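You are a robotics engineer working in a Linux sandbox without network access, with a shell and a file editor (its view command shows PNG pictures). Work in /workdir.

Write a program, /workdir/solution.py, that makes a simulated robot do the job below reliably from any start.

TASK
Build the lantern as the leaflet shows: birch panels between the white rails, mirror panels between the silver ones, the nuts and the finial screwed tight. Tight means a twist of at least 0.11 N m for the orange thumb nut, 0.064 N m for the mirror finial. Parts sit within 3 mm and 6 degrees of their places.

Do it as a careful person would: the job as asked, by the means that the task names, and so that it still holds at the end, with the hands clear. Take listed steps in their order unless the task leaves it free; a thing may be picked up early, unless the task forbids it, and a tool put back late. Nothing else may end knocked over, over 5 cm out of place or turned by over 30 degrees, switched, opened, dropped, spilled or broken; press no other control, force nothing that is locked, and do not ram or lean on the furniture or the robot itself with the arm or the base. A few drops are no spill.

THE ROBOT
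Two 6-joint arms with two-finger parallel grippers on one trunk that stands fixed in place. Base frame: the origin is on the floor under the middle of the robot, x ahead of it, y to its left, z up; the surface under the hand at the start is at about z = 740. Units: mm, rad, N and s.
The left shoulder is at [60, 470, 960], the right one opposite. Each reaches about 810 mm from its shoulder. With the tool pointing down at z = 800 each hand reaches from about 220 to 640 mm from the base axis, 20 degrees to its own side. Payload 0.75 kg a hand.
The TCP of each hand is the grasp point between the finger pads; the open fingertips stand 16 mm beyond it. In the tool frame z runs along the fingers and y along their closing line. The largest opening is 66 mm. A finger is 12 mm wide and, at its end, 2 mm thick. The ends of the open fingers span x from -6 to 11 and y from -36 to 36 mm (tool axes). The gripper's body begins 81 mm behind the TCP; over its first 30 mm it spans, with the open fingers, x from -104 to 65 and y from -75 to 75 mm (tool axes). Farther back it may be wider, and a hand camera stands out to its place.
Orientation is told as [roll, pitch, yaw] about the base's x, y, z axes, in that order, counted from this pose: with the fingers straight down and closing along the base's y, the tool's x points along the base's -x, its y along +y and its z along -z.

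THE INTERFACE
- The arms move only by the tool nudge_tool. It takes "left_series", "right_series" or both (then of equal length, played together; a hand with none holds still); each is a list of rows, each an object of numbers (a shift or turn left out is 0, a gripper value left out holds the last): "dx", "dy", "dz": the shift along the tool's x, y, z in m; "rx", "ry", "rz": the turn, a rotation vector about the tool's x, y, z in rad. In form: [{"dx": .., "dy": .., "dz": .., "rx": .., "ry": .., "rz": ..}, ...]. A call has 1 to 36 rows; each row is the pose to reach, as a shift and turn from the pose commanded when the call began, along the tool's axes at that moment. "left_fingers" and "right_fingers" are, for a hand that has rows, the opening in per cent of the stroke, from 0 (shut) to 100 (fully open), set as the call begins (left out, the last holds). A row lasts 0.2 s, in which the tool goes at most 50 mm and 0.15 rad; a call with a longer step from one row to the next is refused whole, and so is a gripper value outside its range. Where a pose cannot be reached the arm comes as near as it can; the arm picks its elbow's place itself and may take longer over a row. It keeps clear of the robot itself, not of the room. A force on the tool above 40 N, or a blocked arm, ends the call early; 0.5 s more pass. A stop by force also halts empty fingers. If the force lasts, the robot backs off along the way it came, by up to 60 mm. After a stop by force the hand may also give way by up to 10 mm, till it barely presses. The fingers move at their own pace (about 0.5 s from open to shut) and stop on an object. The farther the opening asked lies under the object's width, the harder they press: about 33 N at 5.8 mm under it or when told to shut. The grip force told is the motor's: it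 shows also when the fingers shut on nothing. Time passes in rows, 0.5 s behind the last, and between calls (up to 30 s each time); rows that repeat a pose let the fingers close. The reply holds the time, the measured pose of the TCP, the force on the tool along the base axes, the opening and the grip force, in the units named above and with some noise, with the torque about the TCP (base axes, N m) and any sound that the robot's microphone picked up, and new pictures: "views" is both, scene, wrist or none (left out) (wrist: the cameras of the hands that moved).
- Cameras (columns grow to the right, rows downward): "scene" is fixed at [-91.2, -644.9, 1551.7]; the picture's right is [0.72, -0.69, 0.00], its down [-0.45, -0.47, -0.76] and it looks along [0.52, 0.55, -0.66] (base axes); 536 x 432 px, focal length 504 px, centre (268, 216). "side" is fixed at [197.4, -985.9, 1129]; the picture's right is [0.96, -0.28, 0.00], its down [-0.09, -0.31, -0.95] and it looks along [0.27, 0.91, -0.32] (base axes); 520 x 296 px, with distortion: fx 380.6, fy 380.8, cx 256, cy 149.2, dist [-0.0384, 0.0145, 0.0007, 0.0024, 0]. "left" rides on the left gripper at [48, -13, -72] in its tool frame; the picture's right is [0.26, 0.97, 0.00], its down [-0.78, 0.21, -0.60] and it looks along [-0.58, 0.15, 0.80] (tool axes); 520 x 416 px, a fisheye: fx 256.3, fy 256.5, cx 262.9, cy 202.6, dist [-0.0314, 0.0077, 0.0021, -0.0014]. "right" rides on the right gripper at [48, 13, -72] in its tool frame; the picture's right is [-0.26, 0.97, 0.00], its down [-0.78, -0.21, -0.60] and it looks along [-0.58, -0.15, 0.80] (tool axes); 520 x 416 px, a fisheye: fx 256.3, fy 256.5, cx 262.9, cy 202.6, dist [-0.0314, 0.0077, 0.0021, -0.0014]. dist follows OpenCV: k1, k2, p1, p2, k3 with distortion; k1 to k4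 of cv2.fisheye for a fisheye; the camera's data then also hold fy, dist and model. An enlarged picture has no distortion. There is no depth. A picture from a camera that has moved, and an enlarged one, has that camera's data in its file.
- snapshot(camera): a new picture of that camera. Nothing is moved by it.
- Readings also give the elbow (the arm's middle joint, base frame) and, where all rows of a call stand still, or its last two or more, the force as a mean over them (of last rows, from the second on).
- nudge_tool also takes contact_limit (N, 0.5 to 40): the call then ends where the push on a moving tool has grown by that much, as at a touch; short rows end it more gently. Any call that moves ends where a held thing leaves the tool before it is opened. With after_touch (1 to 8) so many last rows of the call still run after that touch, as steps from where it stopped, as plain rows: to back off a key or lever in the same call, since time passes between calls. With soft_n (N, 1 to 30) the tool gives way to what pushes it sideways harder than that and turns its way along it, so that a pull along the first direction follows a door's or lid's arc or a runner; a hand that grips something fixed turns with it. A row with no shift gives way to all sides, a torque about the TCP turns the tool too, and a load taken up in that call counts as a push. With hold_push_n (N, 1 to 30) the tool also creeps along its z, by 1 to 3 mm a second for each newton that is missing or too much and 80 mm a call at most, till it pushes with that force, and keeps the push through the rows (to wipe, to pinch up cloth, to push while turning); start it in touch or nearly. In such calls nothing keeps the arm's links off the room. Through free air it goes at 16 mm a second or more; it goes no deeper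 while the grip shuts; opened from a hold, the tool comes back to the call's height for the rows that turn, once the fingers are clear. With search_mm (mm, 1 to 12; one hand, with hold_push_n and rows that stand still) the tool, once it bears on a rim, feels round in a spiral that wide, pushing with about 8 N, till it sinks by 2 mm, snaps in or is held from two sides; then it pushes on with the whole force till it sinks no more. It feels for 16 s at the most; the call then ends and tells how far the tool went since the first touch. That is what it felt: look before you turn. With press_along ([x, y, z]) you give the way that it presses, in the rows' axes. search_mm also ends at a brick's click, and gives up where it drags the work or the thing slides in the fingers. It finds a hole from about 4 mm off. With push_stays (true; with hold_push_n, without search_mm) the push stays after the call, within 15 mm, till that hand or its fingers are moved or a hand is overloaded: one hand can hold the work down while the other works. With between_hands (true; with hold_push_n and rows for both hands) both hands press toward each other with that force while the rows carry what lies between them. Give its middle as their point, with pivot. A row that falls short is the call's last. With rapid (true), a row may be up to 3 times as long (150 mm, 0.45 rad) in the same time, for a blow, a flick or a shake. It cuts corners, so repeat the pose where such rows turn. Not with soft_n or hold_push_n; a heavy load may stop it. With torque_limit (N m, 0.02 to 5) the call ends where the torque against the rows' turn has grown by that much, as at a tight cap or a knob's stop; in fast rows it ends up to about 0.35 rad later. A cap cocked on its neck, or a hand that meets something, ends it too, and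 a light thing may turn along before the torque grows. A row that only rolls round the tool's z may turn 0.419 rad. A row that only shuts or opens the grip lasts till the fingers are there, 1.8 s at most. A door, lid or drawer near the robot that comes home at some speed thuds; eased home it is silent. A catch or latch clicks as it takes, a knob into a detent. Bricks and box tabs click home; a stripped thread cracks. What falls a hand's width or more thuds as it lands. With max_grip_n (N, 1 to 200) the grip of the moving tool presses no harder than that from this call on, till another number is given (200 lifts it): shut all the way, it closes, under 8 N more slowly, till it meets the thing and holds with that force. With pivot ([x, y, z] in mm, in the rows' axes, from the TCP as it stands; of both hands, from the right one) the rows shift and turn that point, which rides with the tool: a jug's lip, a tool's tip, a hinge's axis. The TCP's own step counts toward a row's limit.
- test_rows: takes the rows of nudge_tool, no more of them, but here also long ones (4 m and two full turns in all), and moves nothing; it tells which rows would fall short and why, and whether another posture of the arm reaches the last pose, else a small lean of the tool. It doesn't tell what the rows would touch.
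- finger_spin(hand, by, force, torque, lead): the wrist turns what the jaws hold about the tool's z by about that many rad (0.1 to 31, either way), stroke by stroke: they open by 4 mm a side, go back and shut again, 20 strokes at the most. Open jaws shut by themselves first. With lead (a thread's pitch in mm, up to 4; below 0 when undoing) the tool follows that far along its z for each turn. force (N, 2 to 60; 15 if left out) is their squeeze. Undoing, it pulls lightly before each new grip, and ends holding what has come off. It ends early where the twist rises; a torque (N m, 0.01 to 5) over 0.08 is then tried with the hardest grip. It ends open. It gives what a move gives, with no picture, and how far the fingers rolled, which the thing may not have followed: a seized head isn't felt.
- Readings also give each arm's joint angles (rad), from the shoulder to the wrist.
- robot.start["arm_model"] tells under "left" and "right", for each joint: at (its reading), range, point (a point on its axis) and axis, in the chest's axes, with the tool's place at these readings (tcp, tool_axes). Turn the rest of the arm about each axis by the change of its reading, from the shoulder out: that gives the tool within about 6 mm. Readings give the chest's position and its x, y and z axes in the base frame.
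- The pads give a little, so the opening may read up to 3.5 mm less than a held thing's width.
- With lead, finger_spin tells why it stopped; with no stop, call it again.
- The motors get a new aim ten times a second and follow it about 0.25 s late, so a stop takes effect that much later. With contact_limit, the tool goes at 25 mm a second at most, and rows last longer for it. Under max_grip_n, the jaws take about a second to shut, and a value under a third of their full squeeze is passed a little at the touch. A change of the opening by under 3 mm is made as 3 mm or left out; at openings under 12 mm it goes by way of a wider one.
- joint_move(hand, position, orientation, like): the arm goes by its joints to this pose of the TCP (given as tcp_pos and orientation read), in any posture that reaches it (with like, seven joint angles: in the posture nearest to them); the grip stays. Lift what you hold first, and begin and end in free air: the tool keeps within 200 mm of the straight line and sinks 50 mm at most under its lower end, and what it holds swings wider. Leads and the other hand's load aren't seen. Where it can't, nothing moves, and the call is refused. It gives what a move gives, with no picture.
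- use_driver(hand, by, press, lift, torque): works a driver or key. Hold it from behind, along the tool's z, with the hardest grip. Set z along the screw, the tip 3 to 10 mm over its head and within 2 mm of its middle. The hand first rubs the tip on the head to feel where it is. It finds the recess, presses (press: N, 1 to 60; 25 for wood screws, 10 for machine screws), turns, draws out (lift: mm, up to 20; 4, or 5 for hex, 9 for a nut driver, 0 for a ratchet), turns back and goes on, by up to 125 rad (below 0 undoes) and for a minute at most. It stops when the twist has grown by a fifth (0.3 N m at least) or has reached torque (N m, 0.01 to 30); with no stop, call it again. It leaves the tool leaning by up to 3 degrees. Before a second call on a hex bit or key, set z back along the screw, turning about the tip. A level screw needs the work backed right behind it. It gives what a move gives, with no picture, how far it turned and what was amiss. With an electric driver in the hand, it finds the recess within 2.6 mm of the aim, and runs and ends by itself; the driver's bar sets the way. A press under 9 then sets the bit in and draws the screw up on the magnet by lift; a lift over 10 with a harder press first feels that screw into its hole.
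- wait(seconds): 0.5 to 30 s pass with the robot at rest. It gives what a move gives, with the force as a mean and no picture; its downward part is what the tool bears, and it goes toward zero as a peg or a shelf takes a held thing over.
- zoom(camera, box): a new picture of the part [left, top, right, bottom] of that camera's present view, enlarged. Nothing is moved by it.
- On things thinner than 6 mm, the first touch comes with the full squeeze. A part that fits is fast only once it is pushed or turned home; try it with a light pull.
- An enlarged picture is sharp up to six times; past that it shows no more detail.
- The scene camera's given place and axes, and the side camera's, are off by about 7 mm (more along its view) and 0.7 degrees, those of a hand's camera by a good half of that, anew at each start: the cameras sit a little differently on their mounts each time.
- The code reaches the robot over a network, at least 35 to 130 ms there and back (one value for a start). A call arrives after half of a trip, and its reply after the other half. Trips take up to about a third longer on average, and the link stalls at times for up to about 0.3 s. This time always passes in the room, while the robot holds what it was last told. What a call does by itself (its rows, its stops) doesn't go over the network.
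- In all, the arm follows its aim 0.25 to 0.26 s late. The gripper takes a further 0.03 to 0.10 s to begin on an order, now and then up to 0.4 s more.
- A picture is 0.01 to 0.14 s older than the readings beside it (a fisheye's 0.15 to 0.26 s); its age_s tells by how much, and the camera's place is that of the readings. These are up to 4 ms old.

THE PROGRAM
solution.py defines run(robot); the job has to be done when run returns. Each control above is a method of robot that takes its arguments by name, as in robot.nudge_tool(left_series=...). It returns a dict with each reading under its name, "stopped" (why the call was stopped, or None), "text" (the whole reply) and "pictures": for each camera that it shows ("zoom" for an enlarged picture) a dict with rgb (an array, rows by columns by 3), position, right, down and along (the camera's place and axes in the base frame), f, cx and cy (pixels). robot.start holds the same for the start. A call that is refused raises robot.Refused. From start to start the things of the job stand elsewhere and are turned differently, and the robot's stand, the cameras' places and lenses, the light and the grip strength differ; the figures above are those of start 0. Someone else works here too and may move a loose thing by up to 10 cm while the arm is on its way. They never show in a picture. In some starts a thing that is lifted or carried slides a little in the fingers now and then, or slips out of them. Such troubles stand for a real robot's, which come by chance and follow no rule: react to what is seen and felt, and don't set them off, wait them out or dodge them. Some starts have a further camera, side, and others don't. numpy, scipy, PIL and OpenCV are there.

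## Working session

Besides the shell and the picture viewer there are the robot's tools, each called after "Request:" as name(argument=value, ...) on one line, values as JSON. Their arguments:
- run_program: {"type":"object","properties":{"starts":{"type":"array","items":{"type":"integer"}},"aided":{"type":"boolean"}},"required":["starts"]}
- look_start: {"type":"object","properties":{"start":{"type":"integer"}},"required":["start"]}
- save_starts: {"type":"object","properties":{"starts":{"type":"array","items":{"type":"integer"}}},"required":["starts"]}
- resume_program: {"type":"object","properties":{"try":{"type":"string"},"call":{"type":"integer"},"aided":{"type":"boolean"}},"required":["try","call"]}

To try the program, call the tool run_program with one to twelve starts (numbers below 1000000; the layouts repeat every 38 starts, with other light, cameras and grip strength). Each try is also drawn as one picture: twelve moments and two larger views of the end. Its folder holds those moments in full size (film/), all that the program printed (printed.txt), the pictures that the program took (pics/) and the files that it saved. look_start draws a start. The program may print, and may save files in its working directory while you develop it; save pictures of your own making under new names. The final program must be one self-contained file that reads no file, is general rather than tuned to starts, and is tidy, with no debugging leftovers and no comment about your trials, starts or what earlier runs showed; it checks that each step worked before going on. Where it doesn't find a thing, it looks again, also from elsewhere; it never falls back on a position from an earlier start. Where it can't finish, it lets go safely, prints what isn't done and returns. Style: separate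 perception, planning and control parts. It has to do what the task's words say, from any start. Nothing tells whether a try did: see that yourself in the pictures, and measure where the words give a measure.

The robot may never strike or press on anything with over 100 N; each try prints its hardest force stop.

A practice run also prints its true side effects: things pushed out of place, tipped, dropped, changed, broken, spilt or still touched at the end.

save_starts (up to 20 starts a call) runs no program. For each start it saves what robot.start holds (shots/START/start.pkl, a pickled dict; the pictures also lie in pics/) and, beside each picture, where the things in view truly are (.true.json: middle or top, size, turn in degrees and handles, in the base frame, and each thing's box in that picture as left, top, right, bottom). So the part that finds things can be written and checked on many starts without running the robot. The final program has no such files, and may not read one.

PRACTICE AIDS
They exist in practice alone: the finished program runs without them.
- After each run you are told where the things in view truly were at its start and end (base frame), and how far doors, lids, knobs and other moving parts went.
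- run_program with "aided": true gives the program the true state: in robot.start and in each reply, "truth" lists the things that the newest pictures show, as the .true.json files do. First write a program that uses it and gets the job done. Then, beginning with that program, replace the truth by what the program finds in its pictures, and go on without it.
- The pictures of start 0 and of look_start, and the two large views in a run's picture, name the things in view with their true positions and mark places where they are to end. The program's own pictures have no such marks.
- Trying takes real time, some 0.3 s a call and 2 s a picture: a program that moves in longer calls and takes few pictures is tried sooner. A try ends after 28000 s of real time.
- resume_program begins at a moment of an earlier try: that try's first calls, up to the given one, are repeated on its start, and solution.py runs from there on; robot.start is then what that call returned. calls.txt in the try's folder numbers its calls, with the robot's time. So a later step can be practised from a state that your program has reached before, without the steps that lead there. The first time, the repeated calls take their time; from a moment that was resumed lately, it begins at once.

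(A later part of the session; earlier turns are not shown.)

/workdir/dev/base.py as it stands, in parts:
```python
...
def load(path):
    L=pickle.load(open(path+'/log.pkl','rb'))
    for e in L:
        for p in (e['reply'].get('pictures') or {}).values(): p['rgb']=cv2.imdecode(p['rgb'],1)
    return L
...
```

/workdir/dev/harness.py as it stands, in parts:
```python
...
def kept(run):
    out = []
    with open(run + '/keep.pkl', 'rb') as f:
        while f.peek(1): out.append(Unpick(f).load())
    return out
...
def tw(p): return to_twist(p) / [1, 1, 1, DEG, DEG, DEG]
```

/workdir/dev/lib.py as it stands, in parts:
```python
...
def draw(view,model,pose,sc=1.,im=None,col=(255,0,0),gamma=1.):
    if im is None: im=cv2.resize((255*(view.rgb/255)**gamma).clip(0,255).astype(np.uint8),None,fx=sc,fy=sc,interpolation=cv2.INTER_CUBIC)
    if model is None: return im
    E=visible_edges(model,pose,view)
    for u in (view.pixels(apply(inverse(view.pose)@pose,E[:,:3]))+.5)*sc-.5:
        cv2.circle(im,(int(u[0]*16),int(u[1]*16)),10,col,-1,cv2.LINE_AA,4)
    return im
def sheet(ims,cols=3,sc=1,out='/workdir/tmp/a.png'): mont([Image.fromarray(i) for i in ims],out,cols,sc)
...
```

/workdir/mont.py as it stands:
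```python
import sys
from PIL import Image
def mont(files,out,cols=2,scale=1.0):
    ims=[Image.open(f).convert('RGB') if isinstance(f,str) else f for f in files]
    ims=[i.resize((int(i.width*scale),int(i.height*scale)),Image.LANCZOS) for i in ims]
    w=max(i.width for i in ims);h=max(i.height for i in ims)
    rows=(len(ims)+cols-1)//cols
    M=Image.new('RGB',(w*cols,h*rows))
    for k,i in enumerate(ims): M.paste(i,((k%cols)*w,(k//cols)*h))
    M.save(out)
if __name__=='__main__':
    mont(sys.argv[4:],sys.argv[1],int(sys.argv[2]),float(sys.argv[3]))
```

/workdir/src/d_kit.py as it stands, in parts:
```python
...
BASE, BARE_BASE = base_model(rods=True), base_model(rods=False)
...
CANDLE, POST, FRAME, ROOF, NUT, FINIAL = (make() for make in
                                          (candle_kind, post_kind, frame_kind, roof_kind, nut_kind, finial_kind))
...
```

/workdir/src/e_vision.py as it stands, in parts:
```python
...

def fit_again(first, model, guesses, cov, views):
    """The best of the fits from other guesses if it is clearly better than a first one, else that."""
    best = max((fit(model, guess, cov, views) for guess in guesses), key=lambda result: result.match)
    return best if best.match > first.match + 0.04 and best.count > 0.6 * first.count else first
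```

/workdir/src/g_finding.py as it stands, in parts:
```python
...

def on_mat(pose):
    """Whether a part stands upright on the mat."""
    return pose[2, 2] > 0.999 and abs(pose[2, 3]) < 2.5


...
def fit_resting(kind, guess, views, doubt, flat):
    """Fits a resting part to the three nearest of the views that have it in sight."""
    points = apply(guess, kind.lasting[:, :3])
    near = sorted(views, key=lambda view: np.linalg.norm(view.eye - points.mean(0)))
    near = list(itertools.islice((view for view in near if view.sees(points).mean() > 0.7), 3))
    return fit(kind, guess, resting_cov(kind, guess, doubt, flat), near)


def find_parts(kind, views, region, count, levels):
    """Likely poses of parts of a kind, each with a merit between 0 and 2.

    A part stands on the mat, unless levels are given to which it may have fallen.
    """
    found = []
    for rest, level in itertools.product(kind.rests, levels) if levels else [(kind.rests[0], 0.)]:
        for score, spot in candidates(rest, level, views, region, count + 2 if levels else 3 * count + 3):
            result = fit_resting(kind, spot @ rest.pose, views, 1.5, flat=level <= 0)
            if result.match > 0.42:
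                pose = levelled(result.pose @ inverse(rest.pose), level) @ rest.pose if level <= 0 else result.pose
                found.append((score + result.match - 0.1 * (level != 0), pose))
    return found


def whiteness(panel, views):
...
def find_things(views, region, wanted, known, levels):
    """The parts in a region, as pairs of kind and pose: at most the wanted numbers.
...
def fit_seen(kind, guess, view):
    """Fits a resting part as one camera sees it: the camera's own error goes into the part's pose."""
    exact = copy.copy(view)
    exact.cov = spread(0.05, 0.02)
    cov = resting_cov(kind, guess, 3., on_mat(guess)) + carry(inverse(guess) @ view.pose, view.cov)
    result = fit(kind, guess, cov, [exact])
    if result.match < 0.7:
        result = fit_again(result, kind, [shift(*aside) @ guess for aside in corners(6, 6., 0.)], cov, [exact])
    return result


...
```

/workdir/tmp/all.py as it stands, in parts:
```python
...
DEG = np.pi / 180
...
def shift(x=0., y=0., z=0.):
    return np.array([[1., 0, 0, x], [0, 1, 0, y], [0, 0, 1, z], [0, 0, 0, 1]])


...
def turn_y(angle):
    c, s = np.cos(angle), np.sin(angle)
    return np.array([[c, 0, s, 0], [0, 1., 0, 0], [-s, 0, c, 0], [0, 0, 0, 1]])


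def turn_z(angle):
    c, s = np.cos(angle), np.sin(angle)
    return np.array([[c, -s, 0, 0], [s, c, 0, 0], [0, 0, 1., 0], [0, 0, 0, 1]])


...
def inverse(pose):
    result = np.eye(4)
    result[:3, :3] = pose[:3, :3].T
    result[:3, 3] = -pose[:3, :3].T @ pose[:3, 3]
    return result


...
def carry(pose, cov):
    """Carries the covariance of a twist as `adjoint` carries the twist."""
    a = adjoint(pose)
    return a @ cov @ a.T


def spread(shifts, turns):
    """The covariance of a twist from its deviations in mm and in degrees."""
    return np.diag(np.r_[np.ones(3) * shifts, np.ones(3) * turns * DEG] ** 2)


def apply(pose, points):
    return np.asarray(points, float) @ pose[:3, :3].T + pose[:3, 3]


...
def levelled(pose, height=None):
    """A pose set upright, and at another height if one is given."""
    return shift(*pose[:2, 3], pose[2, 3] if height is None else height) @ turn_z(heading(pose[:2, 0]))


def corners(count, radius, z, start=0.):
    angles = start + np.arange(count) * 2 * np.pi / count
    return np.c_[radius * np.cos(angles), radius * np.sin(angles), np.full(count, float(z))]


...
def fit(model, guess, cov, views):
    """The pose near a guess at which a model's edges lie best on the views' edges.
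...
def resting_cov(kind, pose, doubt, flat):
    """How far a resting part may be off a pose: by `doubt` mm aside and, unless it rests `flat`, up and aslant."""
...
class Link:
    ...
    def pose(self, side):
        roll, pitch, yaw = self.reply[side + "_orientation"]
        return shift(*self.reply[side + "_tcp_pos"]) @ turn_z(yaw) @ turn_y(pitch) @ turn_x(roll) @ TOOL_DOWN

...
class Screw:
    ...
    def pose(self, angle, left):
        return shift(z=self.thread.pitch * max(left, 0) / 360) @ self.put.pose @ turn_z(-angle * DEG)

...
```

```bash
cd /workdir && cat src/n_look.py src/o_build.py
```

```text
# ======================================================================
# The job: looking for parts and at them
# ======================================================================

class Lookout(Bench):
    """Finds the parts, and measures them on the mat, in the hand and in their places."""

    SURVEY = {"right": ((-110, -30), (-110, -200), (-110, -380), (90, -380), (90, -200), (90, -30)),
              "left": ((-110, 30), (-110, 200), (-110, 350), (90, 350), (90, 200), (90, 30))}
    TABLE = box((-220, 200), (-490, 430), (0,))

    def missing(self):
        things = self.world.things + [arm.load.thing for arm in self.arms.values() if arm.load]
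        return Counter(KIT) - Counter(thing.kind for thing in things)

    def look_over(self, arm, spots, distance, swing=0.):
        views = []
        for spot in spots:
            q = look_posture(arm.room(alone=True), spot, distance, swing, -5 * DEG)
            if q is not None:
                self.go(arm, q, opening=STROKE, rest=1)
                views.append(arm.wide_view())
                self.anchor(views[-1])
        return views

    def take_stock(self, views, region, fallen):
        """Strikes out the loose parts that the views show to be gone, and adds those that they show in a region."""
        views, world = [self.renewed(view) for view in views], self.world
        for thing in [thing for kind in KIT for thing in world.loose(kind)]:
            among = [view.among(world.solids([thing])) for view in views]
            result = fit_resting(thing.kind, thing.pose, among, 2., on_mat(thing.pose))
            note("still", thing.kind.name, result.match, result.count) if result.match < 0.5 else None
            if result.count > 100 and result.match < 0.3:
                world.things.remove(thing)
        keep("stock", views=views, region=region, wanted=self.missing(), things=world.things, root=self.calibration.root, truth=Dev.truth)
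        levels = FALL_LEVELS + (FRAME_TOP,) * len(world.placed(FRAME)) if fallen else None
        among = [view.among(world.solids()) for view in views]
        for kind, pose in find_things(among, region, self.missing(), world.solids(), levels):
            world.things.append(Thing(kind, pose))
            if kind in PANELS and on_mat(pose):
                world.things.append(Thing(HOLDER, pose))
        note("missing", {kind.name: count for kind, count in self.missing().items()})

    def survey(self, views=(), fallen=True):
        """Looks over the whole table, again from elsewhere while something is missing."""
        views = list(views)
        for distance, swing, offset in ((340, 0, 0), (270, 25, 45), (290, -25, -45)):
            for side, arm in self.arms.items():
                spots = [self.world.from_robot(ahead + offset / 2, aside + offset, 0) for ahead, aside in self.SURVEY[side]]
                views += self.look_over(arm, spots, distance, swing * DEG)
            self.take_stock(views[-16:], np.array([self.world.from_robot(*corner) for corner in self.TABLE]), fallen)
            if not self.missing():
                break

    def search(self, place):
        """Looks round a place for what is missing."""
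        arm = min(self.arms.values(), key=lambda arm: np.linalg.norm(place - self.calibration.shoulder(arm.side)))
        spots = corners(4, 80., 0.) + [*place[:2], 0]
        self.take_stock(self.look_over(arm, spots, 280.), box((-160, 160), (-160, 160), (0,)) + place, fallen=True)

    def check_on(self, arm, thing):
        """Measures a loose part with the camera of the hand that is about to take it."""
        kind = thing.kind
        view = arm.close_view(apply(thing.pose, kind.skin * [1.1, 1.1, 1])).among(self.world.solids([thing]))
        result = fit_seen(kind, thing.pose, view)
        note("seen", kind.name, result.match, result.count, tw(inverse(thing.pose) @ result.pose))
        keep("seen", views=[view], kind=kind, pose=result.pose, guess=thing.pose)
        if result.match < 0.45 or result.count < 20:
            raise Lost(thing, "the %s isn't where it was" % kind.name)
        thing.pose = levelled(result.pose) if on_mat(thing.pose) else result.pose

    def close_views(self, thing):
        """Both cameras' enlarged views of a part. At the lantern they take that in too, and are anchored on it."""
        points, views = apply(thing.pose, thing.kind.skin * [1.2, 1.2, 1.1]), []
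        if in_lantern(thing.pose):
            points = np.vstack([points] + [other.solids.points for other in self.world.placed()])
            self.calibration.allow_slip()
        for arm in self.arms.values():
            view = arm.close_view(points)
            if in_lantern(thing.pose):
                self.anchor(view, thing)
            views.append(view.among(self.world.solids([thing])))
        return views

    def check_load(self, arm):
        """Measures how a part sits in a hand."""
        thing = arm.load.thing
        thing.pose = arm.held
        views = self.close_views(thing)
        result = fit_held(thing.kind, arm.tool, arm.load.in_hand, views)
        note("held", thing.kind.name, result.match, result.count, result.pose[:3, 3] - arm.held[:3, 3], tw(inverse(arm.held) @ result.pose)[3:], np.sqrt(np.diag(result.cov))[:3])
        keep("held", views=views, kind=thing.kind, pose=result.pose, guess=arm.held, tool=arm.tool)
        if result.match > 0.4 and result.count > 15:
            arm.load = arm.load._replace(in_hand=inverse(arm.tool) @ result.pose)

    def check_place(self, thing):
        """Measures a part that has been let go. Returns its pose, or None if it isn't about where it should be."""
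        views = self.close_views(thing)
        result = fit_placed(thing.kind, thing.pose, views)
        note("placed", thing.kind.name, result.match, result.count, tw(inverse(thing.pose) @ result.pose), np.sqrt(np.diag(result.cov))[:3])
        keep("placed", views=views, kind=thing.kind, pose=result.pose, guess=thing.pose)
        return result.pose if result.match > 0.45 and result.count > 15 else None


# ======================================================================
# The job: taking parts and putting them in their places
# ======================================================================

class Handler(Lookout):
    """Takes a part up and puts it down, checking each step."""

    HOVER, PROBE, CAUGHT, PULL = 9., 5.5, 1.5, 4.5
    PECKS = ((0, 0), (0, 0), (1, 0), (-1, 0), (0, 1), (0, -1))

    def take(self, move):
        """Picks a part up. Returns the arm that holds it."""
        thing, take = move.thing, move.take
        arm, rise = self.arms[take.side], pickup(thing.kind, thing.pose).way[-1][1]
        thing.pose = take.pose
        self.go(arm, arm.readings(shift(z=rise) @ take.tool), [take.tool], opening=STROKE, rest=1)
        self.check_on(arm, thing)
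        tool = thing.pose @ inverse(take.pose) @ take.tool
        if gap(tool, take.tool)[0] > 8:
            raise Trouble("the %s has moved" % thing.kind.name)
        arm.drive.work_fingers(take.opening)
        arm.glide(shift(z=rise - 8) @ tool, shift(z=self.HOVER) @ tool, speed=45.)
        arm.aim(PAD, apply(tool, PAD), self.HOVER, min(1., (take.opening - take.grasp.width) / 14))
        arm.dip(PAD, apply(tool, PAD)[2])
        arm.grip()
        note("gripped", arm.drive.opening, tw(inverse(tool) @ arm.tool), self.link.reply[arm.side + "_finger_force"])
        if not arm.feels(take.grasp.width) or arm.drive.opening > take.grasp.width + 3:
            arm.let_go(take.opening)
            raise Lost(thing, "the fingers missed the %s" % thing.kind.name)
        self.world.things.remove(thing)
        arm.load = Load(thing, inverse(take.grasp.tool), take.grasp)
        arm.glide(shift(z=rise) @ tool, speed=45.)
        return arm

    def put(self, arm, places):
        """Puts what a hand holds at the first of some places that it can reach."""
        thing = arm.load.thing
        place, put = self.bring(arm, places)
        screw = self.engage(arm, place, put) if place.mouth else None
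        if screw:
            self.tighten(arm, screw)
        else:
            self.lower(arm, place, put.pose)
        arm.drive.relax()
        thing.pose = levelled(screw.pose(screw.angle, 0) if screw else put.pose, place.pose[2, 3])
        thing.placed = screw is not None
        self.world.things.append(thing)
        arm.let_go(put.opening)
        arm.glide(shift(z=min(45., place.way[-1][1] + 15)) @ arm.goal, speed=50.)
        arm.drive.work_fingers(STROKE)
        self.confirm(thing)

    def bring(self, arm, places):
        """Carries a held part to just short of a place, and measures it there. Returns the place and the stance."""
        for _ in range(3):
            place, put = plan_put(self.world, arm.side, arm.load, places)
            turned = [put.pose @ turn_z(-angle) for angle in np.arange(put.sweep, 0, -0.6)]
            tools = [arm.holding(pose) for pose in way_in(place, put) + turned]
            self.go(arm, arm.readings(tools[0]), tools)
            self.watch(arm, place, put.pose, tools)
            arm.glide(arm.holding(last_look(place, put)), speed=70., rest=1)
            self.check_load(arm)
            if gap(arm.holding(put.pose), put.tool)[0] < 6:
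                return place, put
            arm.back_out()
        raise Trouble("the %s doesn't keep still in the hand" % place.kind.name)

    def watch(self, arm, place, pose, tools):
        """Sets the other arm's camera where it sees a part meet its place, clear of some poses of the tool."""
        watcher, kind = arm.other, place.kind
        room = self.world.room(watcher.side, [Hand(arm.side, arm.readings(tool), STROKE, arm.load) for tool in tools])
        meeting = levelled(pose, (place.mouth or 0.) + self.HOVER)
        points = apply(meeting, kind.skin[kind.skin[:, 2] < 12])
        blockers = Solids.join([self.world.solids(), hand_solids(arm.side, arm.load.grasp.width).at(arm.holding(meeting))])
        sight = points.mean(0) - (arm.holding(meeting) @ self.calibration.mount[arm.side])[:3, 3]
        sight /= np.linalg.norm(sight)
        best = watch_posture(room, points, blockers, sight)
        camera = watcher.tool @ self.calibration.mount[watcher.side]
        ray = apply(inverse(camera), points.mean(0))
        sees = ray[1] < 0.25 * ray[2] and np.hypot(*ray[:2]) < 0.6 * ray[2]
        stays = room.clearance(watcher.tool, STROKE) > 15 and (
            best is None or sees and watch_merit(camera, points, blockers, sight) > best[0] - 0.3)
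        note("watch", best and best[0], stays)
        if not stays:
            try:
                watcher.travel(best[1], opening=STROKE) if best else self.park(watcher)
            except Blocked:
                self.park(watcher)

    def engage(self, arm, place, put):
        """Brings a held part down till its place has caught it. On a thread it returns the screw."""
        hover = levelled(put.pose, place.mouth + self.HOVER + 1)
        arm.glide(arm.holding(last_look(place, put)), arm.holding(hover), speed=45.)
        for offset in self.PECKS:
            depth = self.peck(arm, place, put.pose, offset)
            if not put.sweep and depth > self.CAUGHT:
                return None
            if put.sweep and -1.5 < depth < 3.5:
                screw = Screw(arm, put)
                screw.start()
                if self.thread_holds(arm, place):
                    return screw
            arm.glide(shift(z=hover[2, 3] - arm.held[2, 3]) @ arm.tool, arm.holding(hover), speed=45., rest=1)
            self.check_load(arm)
            if gap(arm.held, hover)[1] > 1 * DEG or gap(arm.held, hover)[0] > 3:
                arm.glide(arm.holding(hover), speed=40.)
        raise Trouble("the %s doesn't go into its place" % place.kind.name)

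    def peck(self, arm, place, pose, offset):
        """Sets a held part on the mouth of its place with a light push. Returns how deep it has sunk in."""
        tip = arm.load.in_hand[:3, 3]
        arm.aim(tip, np.r_[apply(pose, (*offset, 0))[:2], place.mouth + 0.5], self.HOVER, 0.5)
        arm.dip(tip, max(place.mouth - self.PROBE, pose[2, 3] - 0.5 if pose[2, 3] > place.pose[2, 3] + 1 else 0.))
        if not place.kind.thread and -0.3 < place.mouth - arm.held[2, 3] <= self.CAUGHT:
            arm.dip(tip, arm.held[2, 3] - 4)
        note("PECK", place.kind.name, offset, arm.held[:3, 3] - [*pose[:2, 3], place.mouth], tw(inverse(pose) @ arm.held)[3:])
        return place.mouth - arm.held[2, 3] if np.linalg.norm((arm.held - pose)[:2, 3]) < 4 else -np.inf

    def thread_holds(self, arm, place):
        """Tries a thread with a light pull: the hand is held back, or the loose part under it comes along."""
        before = arm.held[2, 3]
        arm.dip(arm.load.in_hand[:3, 3], before + self.PULL)
        rise = arm.held[2, 3] - before
        note("PULL", rise)
        if rise > self.PULL / 2 and place.on:
            carrier, = self.world.placed(place.on)
            seen = self.check_place(carrier)
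            rise -= 0. if seen is None else seen[2, 3] - carrier.pose[2, 3]
        return rise < self.PULL / 2

    def tighten(self, arm, screw):
        """Drives a caught screw home. Where the fingers come off, it makes sure of the part and goes on."""
        thing, arm.load = arm.load.thing, None
        for _ in range(3):
            try:
                return screw.drive_home()
            except Trouble as trouble:
                note("TROUBLE", trouble)
                arm.let_go(screw.put.opening)
                arm.back_out()
            screw.hold, screw.left = screw.grasp.tool, max(screw.left, 0)
            self.go(arm, arm.readings(screw.tool(30.)), rest=1)
            thing.pose = screw.pose(screw.angle, screw.left)
            if self.check_place(thing) is None:
                raise Lost(thing, "the %s has come off its thread" % thing.kind.name)
            arm.glide(screw.tool(screw.RAISE), speed=30.)
        arm.back_out()
        raise Hopeless("the %s can't be screwed tight" % thing.kind.name)

    def lower(self, arm, place, pose):
        """Lowers a held part, stage by stage, to a pose. If that is on its seat, it is pressed on lightly."""
        end = pose[2, 3] - (3 if pose[2, 3] < place.pose[2, 3] + 1 else 0)
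        for _ in range(2):
            height = np.inf
            while height > end and arm.held[2, 3] < height + 8:
                height = max(end, arm.held[2, 3] - 28 if arm.held[2, 3] > end + 34 else end)
                arm.glide(arm.holding(levelled(pose, height)), speed=35.)
                note("lower", height, arm.held[:3, 3] - pose[:3, 3], tw(inverse(pose) @ arm.held)[3:], self.link.reply[arm.side + "_force"])
            off = (arm.held - pose)[:3, 3]
            if off[2] < 2.2 and np.hypot(*off[:2]) < 4:
                return
            arm.drive.relax()
            self.check_load(arm)
        raise Trouble("the %s doesn't go down to its seat" % place.kind.name)

    def confirm(self, thing):
        """Looks at a part that has been let go.

        If it is neither to be seen there nor anywhere round about, it is where the hand felt it to be.
        """
        seen, others = self.check_place(thing), len(self.world.loose(thing.kind)) - 1
        if thing.placed:
            if seen is not None and seen[2, 3] > thing.pose[2, 3] + 3:
                print("The %s is tight, but seems to stand too high." % thing.kind.name)
        elif seen is not None:
            thing.pose = seen if in_lantern(seen) else levelled(seen, 0.)
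        else:
            self.world.things.remove(thing)
            self.search(thing.pose[:3, 3])
            if len(self.world.loose(thing.kind)) <= others:
                self.world.things.append(thing)


class Builder(Handler):
    """Works through the leaflet."""

    TRIES = 9

    def __init__(self, robot):
        super().__init__(robot)
        self.todo = None

    def persist(self, step, tries, seat=None):
        """Repeats a step till it says that it is through, putting right what goes wrong in between."""
        trouble = None
        for _ in range(tries):
            try:
                if trouble:
                    self.recover(trouble, seat)
                trouble = None
                checkpoint(self, seat and seat.kind.name)
                if step():
                    return
            except Trouble as error:
                trouble = error
                note("TROUBLE", trouble)
        raise Hopeless(trouble or "too many tries")

    def recover(self, trouble, seat):
        """Takes the hands up and, if a part has got lost, looks for it: in its seat, then round about."""
        if isinstance(trouble, Lost) and trouble.thing in self.world.things:
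            self.world.things.remove(trouble.thing)
        for arm in self.arms.values():
            arm.back_out()
        if isinstance(trouble, Lost):
            near_seat = in_lantern(trouble.thing.pose) and not seat.kind.thread
            seen = self.check_place(Thing(seat.kind, seat.pose)) if near_seat else None
            if seen is None:
                self.search(trouble.thing.pose[:3, 3])
            else:
                self.world.things.append(Thing(seat.kind, seen))

    def prepare(self):
        self.wake()
        views = []
        for side in ("right", "left"):
            views += self.calibrate(self.arms[side], first=not views)
            self.park(self.arms[side])
        ahead = self.world.from_robot(1, 0, 0)
        self.todo = [seat for step in leaflet(white_sides(views))
                     for seat in sorted(step, key=lambda seat: -seat.pose[:3, 3] @ ahead)]
        self.survey(views[::4], fallen=False)
        return True

    def build(self):
        while self.todo:
            seat = self.located(self.todo[0])
            self.persist(lambda: self.advance(seat), self.TRIES, seat)
            self.todo.pop(0)

    def located(self, seat):
        """A seat where the part that carries it has come to sit."""
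        if seat.on is None:
            return seat
        carrier, = self.world.placed(seat.on)
        aside = apply(carrier.pose, (0, 0, seat.pose[2, 3] - carrier.pose[2, 3]))[:2]
        return seat._replace(pose=shift(*aside) @ seat.pose)

    def filled(self, seat):
        for thing in self.world.loose(seat.kind):
            thing.placed = not seat.kind.thread and sits_in(seat, thing.pose)
        return any(gap(thing.pose, seat.pose)[0] < 8 for thing in self.world.placed(seat.kind))

    def advance(self, seat):
        """Makes one move toward filling a seat. True if it is filled."""
        arm = next((arm for arm in self.arms.values() if arm.load), None)
        if arm:
            self.put(arm, [seat] + stopovers(self.world, seat.kind))
        elif not self.filled(seat):
            if not self.world.loose(seat.kind):
                self.survey()
            if not self.world.loose(seat.kind):
                raise Hopeless("no %s is to be found" % seat.kind.name)
            move = plan_next(self.world, seat)
            note("PLAN", seat.kind.name, move.take.side, move.cost, np.arccos(-move.put.tool[2, 2]) / DEG, move.place is seat, move.place.pose[:3, 3], move.put.sweep / DEG)
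            self.put(self.take(move), [move.place])
        return self.filled(seat)

    def withdraw(self):
        """Sets down what a hand still holds, and takes both hands clear."""
        for arm in self.arms.values():
            try:
                if arm.load:
                    self.put(arm, stopovers(self.world, arm.load.thing.kind))
                self.park(arm)
            except Trouble as trouble:
                print("The %s hand stays where it is: %s." % (arm.side, trouble))


def run(robot):
    builder = Builder(robot)
    try:
        builder.persist(builder.prepare, 2)
        builder.build()
        print("The lantern is built.")
    except (Hopeless, Trouble) as reason:
        undone = Counter(KIT) - Counter(thing.kind for thing in builder.world.placed())
        print("Not finished: %s. Not in place: %s." % (reason, ", ".join("%d x %s" % (count, kind.name)
                                                                         for kind, count in undone.items())))
    builder.withdraw()
```

```bash
cd /workdir && cat dev/harness.py dev/e9.py dev/lib.py; cat tmp/v3.py
```

```text
# ---------------- development harness ----------------
import os, pickle, time, traceback, io, sys, json
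cv2.setNumThreads(1)
np.set_printoptions(precision=2, suppress=True, linewidth=200)
START = int(os.getcwd().rsplit('start', 1)[1]) if 'start' in os.getcwd() else -1
class Dev:
    troubles = 0; most_troubles = 8; most_time = 2600; most_wall = 3 * 3600; calls = 0; t = 0.; truth = None; t0 = time.time()
def note(*a):
    Dev.troubles += a[0] == 'TROUBLE'
    with open('log.txt', 'a') as f:
        f.write('%4d %6.1f ' % (Dev.calls, Dev.t) + ' '.join('%.2f' % x if isinstance(x, (float, np.floating)) else str(x) for x in a) + '\n')
class Pick(pickle.Pickler):
    def persistent_id(s, o):
        if isinstance(o, Spy): return '@robot'
        if isinstance(o, (type, Model)) or callable(o):
            for k, v in globals().items():
                if v is o and (not isinstance(o, type) or o.__module__ == __name__): return k
class Unpick(pickle.Unpickler):
    def persistent_load(s, k): return Dev.robot if k == '@robot' else globals()[k]
def dump(name, obj):
    with open(name, 'wb') as f: Pick(f).dump(obj)
def undump(name):
    with open(name, 'rb') as f: return Unpick(f).load()
def keep(tag, **k):
    with open('keep.pkl', 'ab') as f: Pick(f).dump(dict(k, tag=tag, call=Dev.calls))
def kept(run):
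    out = []
    with open(run + '/keep.pkl', 'rb') as f:
        while f.peek(1): out.append(Unpick(f).load())
    return out
def _slim(self):
    d = dict(self.__dict__); d['rgb'] = cv2.imencode('.png', np.rint(self.rgb).clip(0, 255).astype(np.uint8), [cv2.IMWRITE_PNG_COMPRESSION, 1])[1]; return d
def _fat(self, d):
    self.__dict__.update(d); self.rgb = cv2.imdecode(d['rgb'], 1).astype(np.float32)
View.__getstate__, View.__setstate__ = _slim, _fat
View.__copy__ = lambda self: (v := object.__new__(View), v.__dict__.update(self.__dict__))[0]
class Spy:
    def __init__(s, robot):
        s.r = robot; s.start = robot.start; s.Refused = robot.Refused; Dev.robot = s; Dev.truth = robot.start.get('truth')
    def __getattr__(s, n):
        def f(**a):
            if Dev.troubles > Dev.most_troubles or Dev.t > Dev.most_time or time.time() - Dev.t0 > Dev.most_wall or os.path.exists('/workdir/tmp/abort'): raise Abort()
            Dev.calls += 1
            r = getattr(s.r, n)(**a); Dev.t = r.get('t', Dev.t); Dev.truth = r.get('truth') or Dev.truth
            extra = [l for l in r['text'].split('\n') if not l.startswith(('t:', 'left_', 'right_', 'chest', 'left joints', 'right joints'))]
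            if n not in ('zoom', 'snapshot') and (extra or r['stopped']): note('TEXT', n, r['stopped'], ' | '.join(extra)[:600])
            with open('calls.pkl', 'ab') as g: pickle.dump((Dev.calls, n, a, {k: v for k, v in r.items() if k not in ('pictures', 'text')}), g)
            return r
        return f
Dev.robot = None
def checkpoint(obj, name=''):
    dump('cp%04d.pkl' % Dev.calls, obj); note('CHECKPOINT', name, 'cpu', time.process_time(), 'wall', time.time() - Dev.t0)
def resumed(robot):
    if robot.start['t'] < 0.5: return None
    path = open('/workdir/tmp/resume.txt').read().strip()
    Dev.calls = int(path[-8:-4]); obj = undump(path); note('RESUMED', path)
    return obj
def truth(bench, name):
    return [(apply(bench.calibration.root, t['centre']), t) for t in Dev.truth if name in t['name']]
real_run = run
class Abort(BaseException): pass
def run(robot):
    robot = Spy(robot)
    try: main(robot)
    except (Exception, Abort):
        note(traceback.format_exc()); print(traceback.format_exc()[-400:])
    note('END cpu', time.process_time(), 'wall', time.time() - Dev.t0)
def tw(p): return to_twist(p) / [1, 1, 1, DEG, DEG, DEG]
def main(robot):
    b = resumed(robot)
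    if b is None: return real_run(robot)
    b.build(); b.withdraw()
import glob,pickle,time,sys,os
SRC=''.join(open(f).read() for f in sorted(glob.glob('/workdir/src/[a-z]_*.py')))
for a in sys.argv[1:]:
    if a.startswith('SCALE='): SRC=SRC.replace('SCALE = 1.008',a)
open('/workdir/tmp/all.py','w').write(SRC)
exec(compile(SRC,'/workdir/tmp/all.py','exec'))
np.set_printoptions(precision=2,suppress=True,linewidth=170)
from PIL import Image
sys.path.insert(0,'/workdir')
from mont import mont
def oldload(path):
    L=pickle.load(open(path+'/log.pkl','rb'))
    for e in L:
        for p in (e['reply'].get('pictures') or {}).values(): p['rgb']=cv2.imdecode(p['rgb'],1)
    return L
def draw(view,model,pose,sc=1.,im=None,col=(255,0,0),gamma=1.):
    if im is None: im=cv2.resize((255*(view.rgb/255)**gamma).clip(0,255).astype(np.uint8),None,fx=sc,fy=sc,interpolation=cv2.INTER_CUBIC)
    if model is None: return im
    E=visible_edges(model,pose,view)
    for u in (view.pixels(apply(inverse(view.pose)@pose,E[:,:3]))+.5)*sc-.5:
        cv2.circle(im,(int(u[0]*16),int(u[1]*16)),10,col,-1,cv2.LINE_AA,4)
    return im
def sheet(ims,cols=3,sc=1,out='/workdir/tmp/a.png'): mont([Image.fromarray(i) for i in ims],out,cols,sc)
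exec(open('/workdir/dev/harness.py').read())
def note(*a): print(' '.join('%.2f' % x if isinstance(x, (float, np.floating)) else str(x) for x in a))
np.set_printoptions(precision=2,suppress=True,linewidth=170)
def calls(run):
    out=[]
    with open(run+'/calls.pkl','rb') as f:
        while f.peek(1): out.append(pickle.load(f))
    return out
def replay(run):
    """(call, side, joint command path, q reading, reply, args)"""
    aim={}; out=[]; L=Link.__new__(Link)
    for n,name,a,r in calls(run):
        if name=='joint_move':
            ro,p,y=a['orientation']; s=a['hand']; aim[s]=shift(*a['position'])@turn_z(y)@turn_y(p)@turn_x(ro)@TOOL_DOWN
            L.reply=r; out.append((n,s,np.array([backward(s,aim[s])]),L.joints(s),r,a))
        if name=='nudge_tool':
            for s in SIDES:
                if s+'_series' in a and s in aim:
                    P=[aim[s]@from_twist(np.array([w[k] for k in ('dx','dy','dz','rx','ry','rz')])*[1e3,1e3,1e3,1,1,1]) for w in a[s+'_series']]
                    aim[s]=P[-1]; L.reply=r; Q=[backward(s,p) for p in P]
                    if all(q is not None for q in Q): out.append((n,s,np.array(Q),L.joints(s),r,a))
    return out
def scatter(x,y,xl,yl,title='',col=None,size=(380,260),grid=5,lines=False):
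    im=np.full((size[1],size[0],3),255,np.uint8); f=lambda a,b:(int((a-xl[0])/(xl[1]-xl[0])*size[0]),int((yl[1]-b)/(yl[1]-yl[0])*size[1]))
    gx,gy=grid if isinstance(grid,tuple) else (grid,grid)
    for g in np.arange(np.ceil(xl[0]/gx)*gx,xl[1],gx): cv2.line(im,f(g,yl[0]),f(g,yl[1]),(0,0,0) if abs(g)<1e-9 else (220,220,220))
    for g in np.arange(np.ceil(yl[0]/gy)*gy,yl[1],gy): cv2.line(im,f(xl[0],g),f(xl[1],g),(0,0,0) if abs(g)<1e-9 else (220,220,220))
    for k,(a,b) in enumerate(zip(x,y)):
        cv2.circle(im,f(a,b),2,(255,0,0) if col is None else col[k],-1)
        if lines and k: cv2.line(im,f(x[k-1],y[k-1]),f(a,b),(150,150,150))
    cv2.putText(im,title,(3,12),0,.4,(0,0,0)); cv2.rectangle(im,(0,0),(size[0]-1,size[1]-1),(0,0,0)); return im
exec(open('/workdir/dev/lib.py').read())
K=kept('/workdir/runs/013_start41'); ims=[]
e=[e for e in K if e['tag']=='stock'][0]
for kind,pose in find_things(e['views'],e['region'],Counter({FRAME:1,FINIAL:1}),BASE.solids,None): print(kind.name,pose[:3,3],heading(pose[:2,0])/DEG)
print([(t['name'],apply(e['root'],t['centre']),t['yaw']) for t in e['truth'] or [] if 'frame' in t['name']])
for e in [e for e in K if e['tag']=='seen' and e['kind'] is FRAME][:2]:
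    v=e['views'][0]; t=time.time(); r=fit_seen(FRAME,e['guess'],v); print(r.match,r.count,tw(inverse(e['guess'])@r.pose),time.time()-t)
    ims+=[draw(v,FRAME,e['guess']),draw(v,FRAME,r.pose)]
sheet(ims,2,.8)
```

```bash
cd /workdir && cat > tmp/v4.py <<'E'
exec(open('/workdir/dev/lib.py').read())
K=kept('/workdir/runs/013_start41'); ims=[]
e=[e for e in K if e['tag']=='stock'][0]
print([(t['name'],t) for t in e['truth'] or [] if 'frame' in t['name']])
print(apply(e['root'],[0,0,750]))
for e in [e for e in K if e['tag']=='seen' and e['kind'] is FRAME][:1]:
    v=e['views'][0]; print(v.eye, e['guess'][:3,3])
    import copy
    exact=copy.copy(v); exact.cov=spread(.05,.02)
    best=None
    for az in range(0,360,45):
      for tilt in (3,6):
        g=e['guess']; T=shift(*g[:3,3])@turn_z(az*DEG)@turn_y(tilt*DEG)@turn_z(-az*DEG)@shift(*-g[:3,3])@g
        r=fit(FRAME,T,resting_cov(FRAME,T,3.,False),[exact])
        print(az,tilt,r.match,r.count,r.pose[:3,3],r.pose[:3,2])
        if best is None or r.match>best.match: best=r
    ims+=[draw(v,FRAME,e['guess']),draw(v,FRAME,best.pose)]
sheet(ims,2,.8)
E
python3 tmp/v4.py; grep -i "frame" runs/013_start41/*.txt | head -20
```

```text
[]
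[-334.62  313.14   -0.08]
[-296.72 -170.57   97.23] [-375.48 -226.01    0.  ]
0 3 0.8865979381443299 194 [-374.23 -225.81   -1.65] [-0.11 -0.07  0.99]
0 6 0.8865979381443299 194 [-374.25 -225.82   -1.67] [-0.11 -0.07  0.99]
45 3 0.8865979381443299 194 [-374.23 -225.81   -1.65] [-0.11 -0.07  0.99]
45 6 0.8871794871794871 195 [-374.26 -225.82   -1.68] [-0.11 -0.07  0.99]
90 3 0.8865979381443299 194 [-374.23 -225.81   -1.65] [-0.11 -0.07  0.99]
90 6 0.8871794871794871 195 [-374.25 -225.81   -1.68] [-0.11 -0.07  0.99]
135 3 0.8865979381443299 194 [-374.23 -225.8    -1.65] [-0.11 -0.07  0.99]
135 6 0.8865979381443299 194 [-374.22 -225.8    -1.65] [-0.11 -0.07  0.99]
180 3 0.8865979381443299 194 [-374.22 -225.79   -1.63] [-0.11 -0.07  0.99]
180 6 0.8865979381443299 194 [-374.21 -225.79   -1.63] [-0.11 -0.07  0.99]
225 3 0.8865979381443299 194 [-374.21 -225.79   -1.63] [-0.11 -0.07  0.99]
225 6 0.8814432989690721 194 [-374.19 -225.78   -1.61] [-0.11 -0.07  0.99]
270 3 0.8865979381443299 194 [-374.22 -225.8    -1.63] [-0.11 -0.07  0.99]
270 6 0.8865979381443299 194 [-374.21 -225.8    -1.63] [-0.11 -0.07  0.99]
315 3 0.8865979381443299 194 [-374.22 -225.8    -1.64] [-0.11 -0.07  0.99]
315 6 0.8865979381443299 194 [-374.23 -225.81   -1.65] [-0.11 -0.07  0.99]
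runs/013_start41/log.txt:  67  102.8 found frame 1.17 [-375.48 -226.01] 1 64.99
runs/013_start41/log.txt: 495  592.9 CHECKPOINT frame cpu 56.30 wall 1884.19
runs/013_start41/log.txt: 495  592.9 PLAN frame right 2.05 40.00 True [  0.    0.  110.1]
runs/013_start41/log.txt: 497  600.8 seen frame 0.36 196 [-0.62  0.27  0.25 -0.01 -0.02  1.42]
runs/013_start41/log.txt: 497  600.8 TROUBLE the frame isn't where it was
runs/013_start41/log.txt: 509  616.8 found frame 1.23 [-375.31 -225.65] 1 53.63
runs/013_start41/log.txt: 509  616.8 CHECKPOINT frame cpu 58.80 wall 1935.31
runs/013_start41/log.txt: 509  616.8 PLAN frame right 2.05 40.00 True [  0.    0.  110.1]
runs/013_start41/log.txt: 511  623.8 seen frame 0.38 197 [-1.08  0.84  0.14  0.03 -0.05  1.06]
runs/013_start41/log.txt: 511  623.8 TROUBLE the frame isn't where it was
runs/013_start41/log.txt: 523  639.6 found frame 1.27 [-375.32 -225.74] 1 53.55
runs/013_start41/log.txt: 523  639.6 CHECKPOINT frame cpu 61.23 wall 1985.99
runs/013_start41/log.txt: 523  639.6 PLAN frame right 2.05 40.00 True [  0.    0.  110.1]
runs/013_start41/log.txt: 525  646.5 seen frame 0.37 199 [-1.17  0.71  0.18 -0.03 -0.04  1.24]
runs/013_start41/log.txt: 525  646.5 TROUBLE the frame isn't where it was
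runs/013_start41/log.txt: 537  662.0 found frame 1.21 [-375.28 -226.07] 1 53.59
runs/013_start41/log.txt: 537  662.0 CHECKPOINT frame cpu 63.63 wall 2034.04
runs/013_start41/log.txt: 537  662.0 PLAN frame right 2.05 40.00 True [  0.    0.  110.1]
runs/013_start41/log.txt: 539  669.0 seen frame 0.31 206 [ 0.33  2.5  -0.05 -0.05 -0.06  1.95]
runs/013_start41/log.txt: 539  669.0 TROUBLE the frame isn't where it was
```

View /workdir/tmp/a.png

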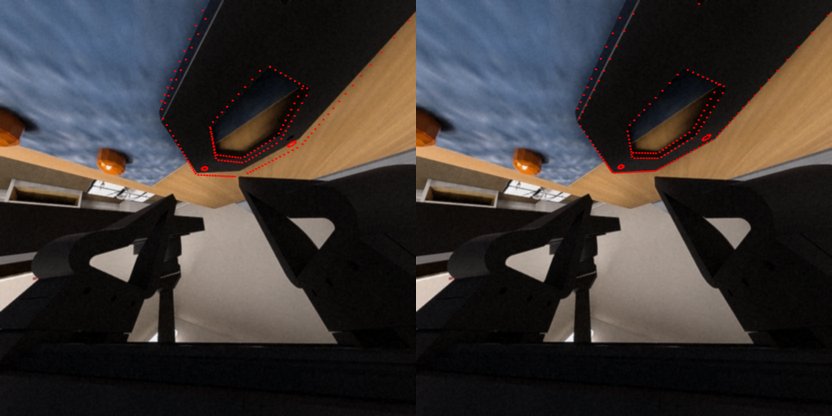

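```bash
cd /workdir && ls shots | head -30; python3 - <<'E'
import json,glob
L=json.load(open('tmp/layouts.json'))
for s in range(20):
    T={}
    for f in glob.glob(f'shots/{s}/pics/*.true.json'):
        d=json.load(open(f))
        d=d if isinstance(d,list) else d.get('things',d)
        for t in d: T[t['name']]=t
    if s==0: print(T)
    print(s,[(n[:6],[round(x) for x in t['centre']],round(t['size'][2],1)) for n,t in T.items() if not any(k in n for k in('post','panel'))])
E
```

```text
0
1
10
11
12
13
14
15
16
17
18
19
2
3
4
5
6
7
8
9
{'battery candle': {'name': 'battery candle', 'centre': [299.0, -51.0, 787.0], 'size': [44.0, 44.0, 74.0], 'yaw': 45.0, 'tilt': 0, 'foot_top_z': [750.0, 824.0], 'box': [46, -35, 127, 38]}, 'silver post': {'name': 'silver post', 'centre': [375.0, 335.0, 797.0], 'size': [16.0, 16.0, 95.0], 'yaw': -90.0, 'tilt': 0, 'foot_top_z': [750.0, 845.0], 'box': [339, 105, 377, 143]}, 'birch panel': {'name': 'birch panel', 'centre': [470.0, 325.0, 797.0], 'size': [46.0, 5.0, 94.0], 'yaw': -90.0, 'tilt': 0, 'foot_top_z': [750.0, 844.0], 'box': [300, 157, 334, 200]}, 'mirror panel': {'name': 'mirror panel', 'centre': [555.0, 365.0, 797.0], 'size': [46.0, 5.0, 94.0], 'yaw': -90.0, 'tilt': 0, 'foot_top_z': [750.0, 844.0], 'box': [302, 205, 339, 252]}, 'top frame': {'name': 'top frame', 'centre': [461.0, -408.0, 754.0], 'size': [166.0, 146.0, 9.0], 'yaw': 102.0, 'tilt': 0, 'foot_top_z': [750.0, 759.0]}, 'lantern roof': {'name': 'lantern roof', 'centre': [504.0, -227.0, 774.0], 'size': [104.0, 90.0, 49.0], 'yaw': -132.0, 'tilt': 0, 'foot_top_z': [750.0, 799.0], 'box': [-5, 84, 42, 150]}, 'orange thumb nut': {'name': 'orange thumb nut', 'centre': [315.0, -255.0, 760.0], 'size': [21.0, 21.0, 21.0], 'yaw': -90.0, 'tilt': 0, 'foot_top_z': [750.0, 771.0]}}
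0 [('batter', [299, -51, 787], 74.0), ('top fr', [461, -408, 754], 9.0), ('lanter', [504, -227, 774], 49.0), ('orange', [315, -255, 760], 21.0)]
1 [('batter', [574, -39, 787], 74.0), ('top fr', [498, -470, 754], 9.0), ('lanter', [478, -236, 774], 49.0), ('orange', [315, -305, 760], 21.0)]
2 [('batter', [456, -163, 787], 74.0), ('top fr', [565, -422, 754], 9.0), ('lanter', [578, -230, 774], 49.0), ('orange', [365, -255, 760], 21.0)]
3 [('batter', [290, 61, 787], 74.0), ('top fr', [447, -302, 754], 9.0), ('lanter', [453, -14, 774], 49.0), ('orange', [315, -105, 760], 21.0)]
4 [('batter', [557, 23, 787], 74.0), ('top fr', [505, -236, 754], 9.0), ('lanter', [500, -80, 774], 49.0), ('orange', [315, -155, 760], 21.0)]
5 [('batter', [411, -150, 787], 74.0), ('top fr', [585, -382, 754], 9.0), ('lanter', [616, -198, 774], 49.0), ('orange', [415, -205, 760], 21.0)]
6 [('batter', [349, -52, 787], 74.0), ('top fr', [555, -336, 754], 9.0), ('lanter', [550, -180, 774], 49.0), ('orange', [365, -255, 760], 21.0)]
7 [('batter', [283, 80, 787], 74.0), ('top fr', [468, -326, 754], 9.0), ('lanter', [491, -151, 774], 49.0), ('orange', [307, -148, 760], 21.0)]
8 [('batter', [286, -102, 787], 74.0), ('top fr', [456, -484, 754], 9.0), ('lanter', [444, -241, 774], 49.0), ('orange', [315, -305, 760], 21.0)]
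9 [('batter', [336, -138, 787], 74.0), ('top fr', [455, -286, 754], 9.0), ('lanter', [450, -130, 774], 49.0), ('orange', [283, -208, 760], 21.0)]
10 [('batter', [337, 42, 787], 74.0), ('top fr', [548, -252, 754], 9.0), ('lanter', [336, -160, 774], 49.0), ('orange', [365, -255, 760], 21.0)]
11 [('batter', [328, 58, 787], 74.0), ('top fr', [510, -336, 754], 9.0), ('lanter', [561, -150, 774], 49.0), ('orange', [365, -155, 760], 21.0)]
12 [('batter', [397, -210, 787], 74.0), ('top fr', [505, -336, 754], 9.0), ('lanter', [500, -180, 774], 49.0), ('orange', [297, -237, 760], 21.0)]
13 [('batter', [331, -92, 787], 74.0), ('top fr', [505, -453, 754], 9.0), ('lanter', [550, -180, 774], 49.0), ('orange', [354, -261, 760], 21.0)]
14 [('batter', [430, -266, 787], 74.0), ('top fr', [512, -446, 754], 9.0), ('lanter', [583, -235, 774], 49.0), ('orange', [365, -305, 760], 21.0)]
15 [('batter', [429, -100, 787], 74.0), ('top fr', [573, -351, 754], 9.0), ('lanter', [550, -130, 774], 49.0), ('orange', [382, -216, 760], 21.0)]
16 [('batter', [361, -110, 787], 74.0), ('top fr', [550, -429, 754], 9.0), ('lanter', [582, -182, 774], 49.0), ('orange', [346, -256, 760], 21.0)]
17 [('batter', [569, -15, 787], 74.0), ('top fr', [494, -299, 754], 9.0), ('lanter', [316, -116, 774], 49.0), ('orange', [315, -205, 760], 21.0)]
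18 [('batter', [386, -187, 787], 74.0), ('top fr', [605, -336, 754], 9.0), ('lanter', [589, -166, 774], 49.0), ('orange', [415, -255, 760], 21.0)]
19 [('batter', [438, -120, 787], 74.0), ('top fr', [526, -334, 754], 9.0), ('lanter', [346, 96, 774], 49.0), ('orange', [365, -155, 760], 21.0)]
```

```bash
cd /workdir && python3 - <<'E'
import re
p='src/g_finding.py'; s=open(p).read()
s=s.replace('''def on_mat(pose):
    """Whether a part stands upright on the mat."""
    return pose[2, 2] > 0.999 and abs(pose[2, 3]) < 2.5
''','''def upright(pose):
    return pose[2, 2] > 0.999


def on_mat(pose):
    return upright(pose) and abs(pose[2, 3]) < 2.5


def may_overhang(kind):
    """Whether a part is so wide that it may lie aslant over the mat's edge."""
    return kind.radius > 40
''')
s=s.replace('''            result = fit_resting(kind, spot @ rest.pose, views, 1.5, flat=level <= 0)
            if result.match > 0.42:
                pose = levelled(result.pose @ inverse(rest.pose), level) @ rest.pose if level <= 0 else result.pose
                found''','''            result = fit_resting(kind, spot @ rest.pose, views, 1.5, flat=level <= 0)
            if may_overhang(kind) and result.match < 0.7:
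                result = better(result, fit_resting(kind, spot @ rest.pose, views, 2., flat=False))
            if result.match > 0.42:
                spot = result.pose @ inverse(rest.pose)
                pose = levelled(spot, level) @ rest.pose if level <= 0 and upright(spot) else result.pose
                found''')
s=s.replace('''    cov = resting_cov(kind, guess, 3., on_mat(guess)) + carry(inverse(guess) @ view.pose, view.cov)
    result = fit(kind, guess, cov, [exact])
    if result.match < 0.7:
        result = fit_again(result, kind, [shift(*aside) @ guess for aside in corners(6, 6., 0.)], cov, [exact])
''','''    own = carry(inverse(guess) @ view.pose, view.cov)
    result = fit(kind, guess, own + resting_cov(kind, guess, 3., on_mat(guess)), [exact])
    if result.match < 0.7:
        cov = own + resting_cov(kind, guess, 3., on_mat(guess) and not may_overhang(kind))
        result = fit_again(result, kind, [shift(*aside) @ guess for aside in corners(6, 6., 0.)], cov, [exact])
''')
open(p,'w').write(s)
p='src/e_vision.py'; s=open(p).read()
s=s.replace('''def fit_again(first, model, guesses, cov, views):
    """The best of the fits from other guesses if it is clearly better than a first one, else that."""
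    best = max((fit(model, guess, cov, views) for guess in guesses), key=lambda result: result.match)
    return best if best.match > first.match + 0.04 and best.count > 0.6 * first.count else first
''','''def better(first, second):
    """The first of two fits, unless the second is clearly better."""
    return second if second.match > first.match + 0.04 and second.count > 0.6 * first.count else first


def fit_again(first, model, guesses, cov, views):
    return better(first, max((fit(model, guess, cov, views) for guess in guesses), key=lambda result: result.match))
''')
open(p,'w').write(s)
p='src/n_look.py'; s=open(p).read()
s=s.replace("thing.pose = levelled(result.pose) if on_mat(thing.pose) else result.pose","thing.pose = levelled(result.pose) if upright(result.pose) else result.pose")
open(p,'w').write(s)
E
cat > tmp/v3.py <<'E'
exec(open('/workdir/dev/lib.py').read())
for run in ('013_start38','013_start40','013_start41','013_start45','013_start47','013_start52'):
    K=kept('/workdir/runs/'+run)
    e=[e for e in K if e['tag']=='stock'][0]; t=time.time()
    print(run)
    note=lambda *a: print('   ',a[1],round(a[2],2),a[3],round(a[4],3),a[5]) if a[2]>.8 else None
    find_things(e['views'],e['region'],Counter({FRAME:1,FINIAL:1,ROOF:1}),BASE.solids,None)
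    print(time.time()-t)
    for e in [e for e in K if e['tag']=='seen' and e['kind'] is FRAME][:1]:
        v=e['views'][0]; r=fit_seen(FRAME,e['guess'],v); print(r.match,r.count,tw(inverse(e['guess'])@r.pose))
E
python3 tmp/v3.py
```

```text
013_start38
    roof 1.62 [-152.41 -161.58    0.  ] 1.0 1
    frame 1.48 [-332.61 -215.18    0.  ] 1.0 1
    finial 1.06 [-264.63  -83.45    0.  ] 1.0 1
12.242158651351929
013_start40
    roof 1.7 [-142.34 -183.61    0.  ] 1.0 1
    frame 1.48 [-315.95 -269.33    0.  ] 1.0 1
    finial 1.15 [-251.77  -97.37    0.  ] 1.0 1
11.627376794815063
013_start41
    roof 1.68 [-123.13  -85.87    0.  ] 1.0 1
    frame 1.46 [-374.66 -225.72   -0.87] 0.993 1
    finial 1.06 [-266.41 -102.63    0.  ] 1.0 1
8.603413820266724
0.8865979381443299 194 [-0.01 -1.3  -1.61 -6.95 -2.88  0.72]
013_start45
    roof 1.63 [-178.34 -162.15    0.  ] 1.0 1
    frame 1.48 [-340.93 -228.89    0.  ] 1.0 1
8.340739488601685
0.8944723618090452 199 [-1.73 -0.05 -0.01 -0.11  0.18 -0.15]
013_start47
    roof 1.63 [-112.46 -134.22    0.  ] 1.0 1
    frame 1.44 [-244.77 -217.09    0.  ] 1.0 1
    finial 0.96 [-279.71  -94.57    0.  ] 1.0 1
8.87386441230774
0.8553719008264463 242 [ 0.14 -0.54 -0.58  0.44 -0.16  0.16]
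013_start52
    roof 1.64 [-101.03 -165.47    0.  ] 1.0 1
    frame 1.5 [-319.01 -209.3     0.  ] 1.0 1
    finial 0.98 [-271.99  -66.48    0.  ] 1.0 1
8.315386533737183
```

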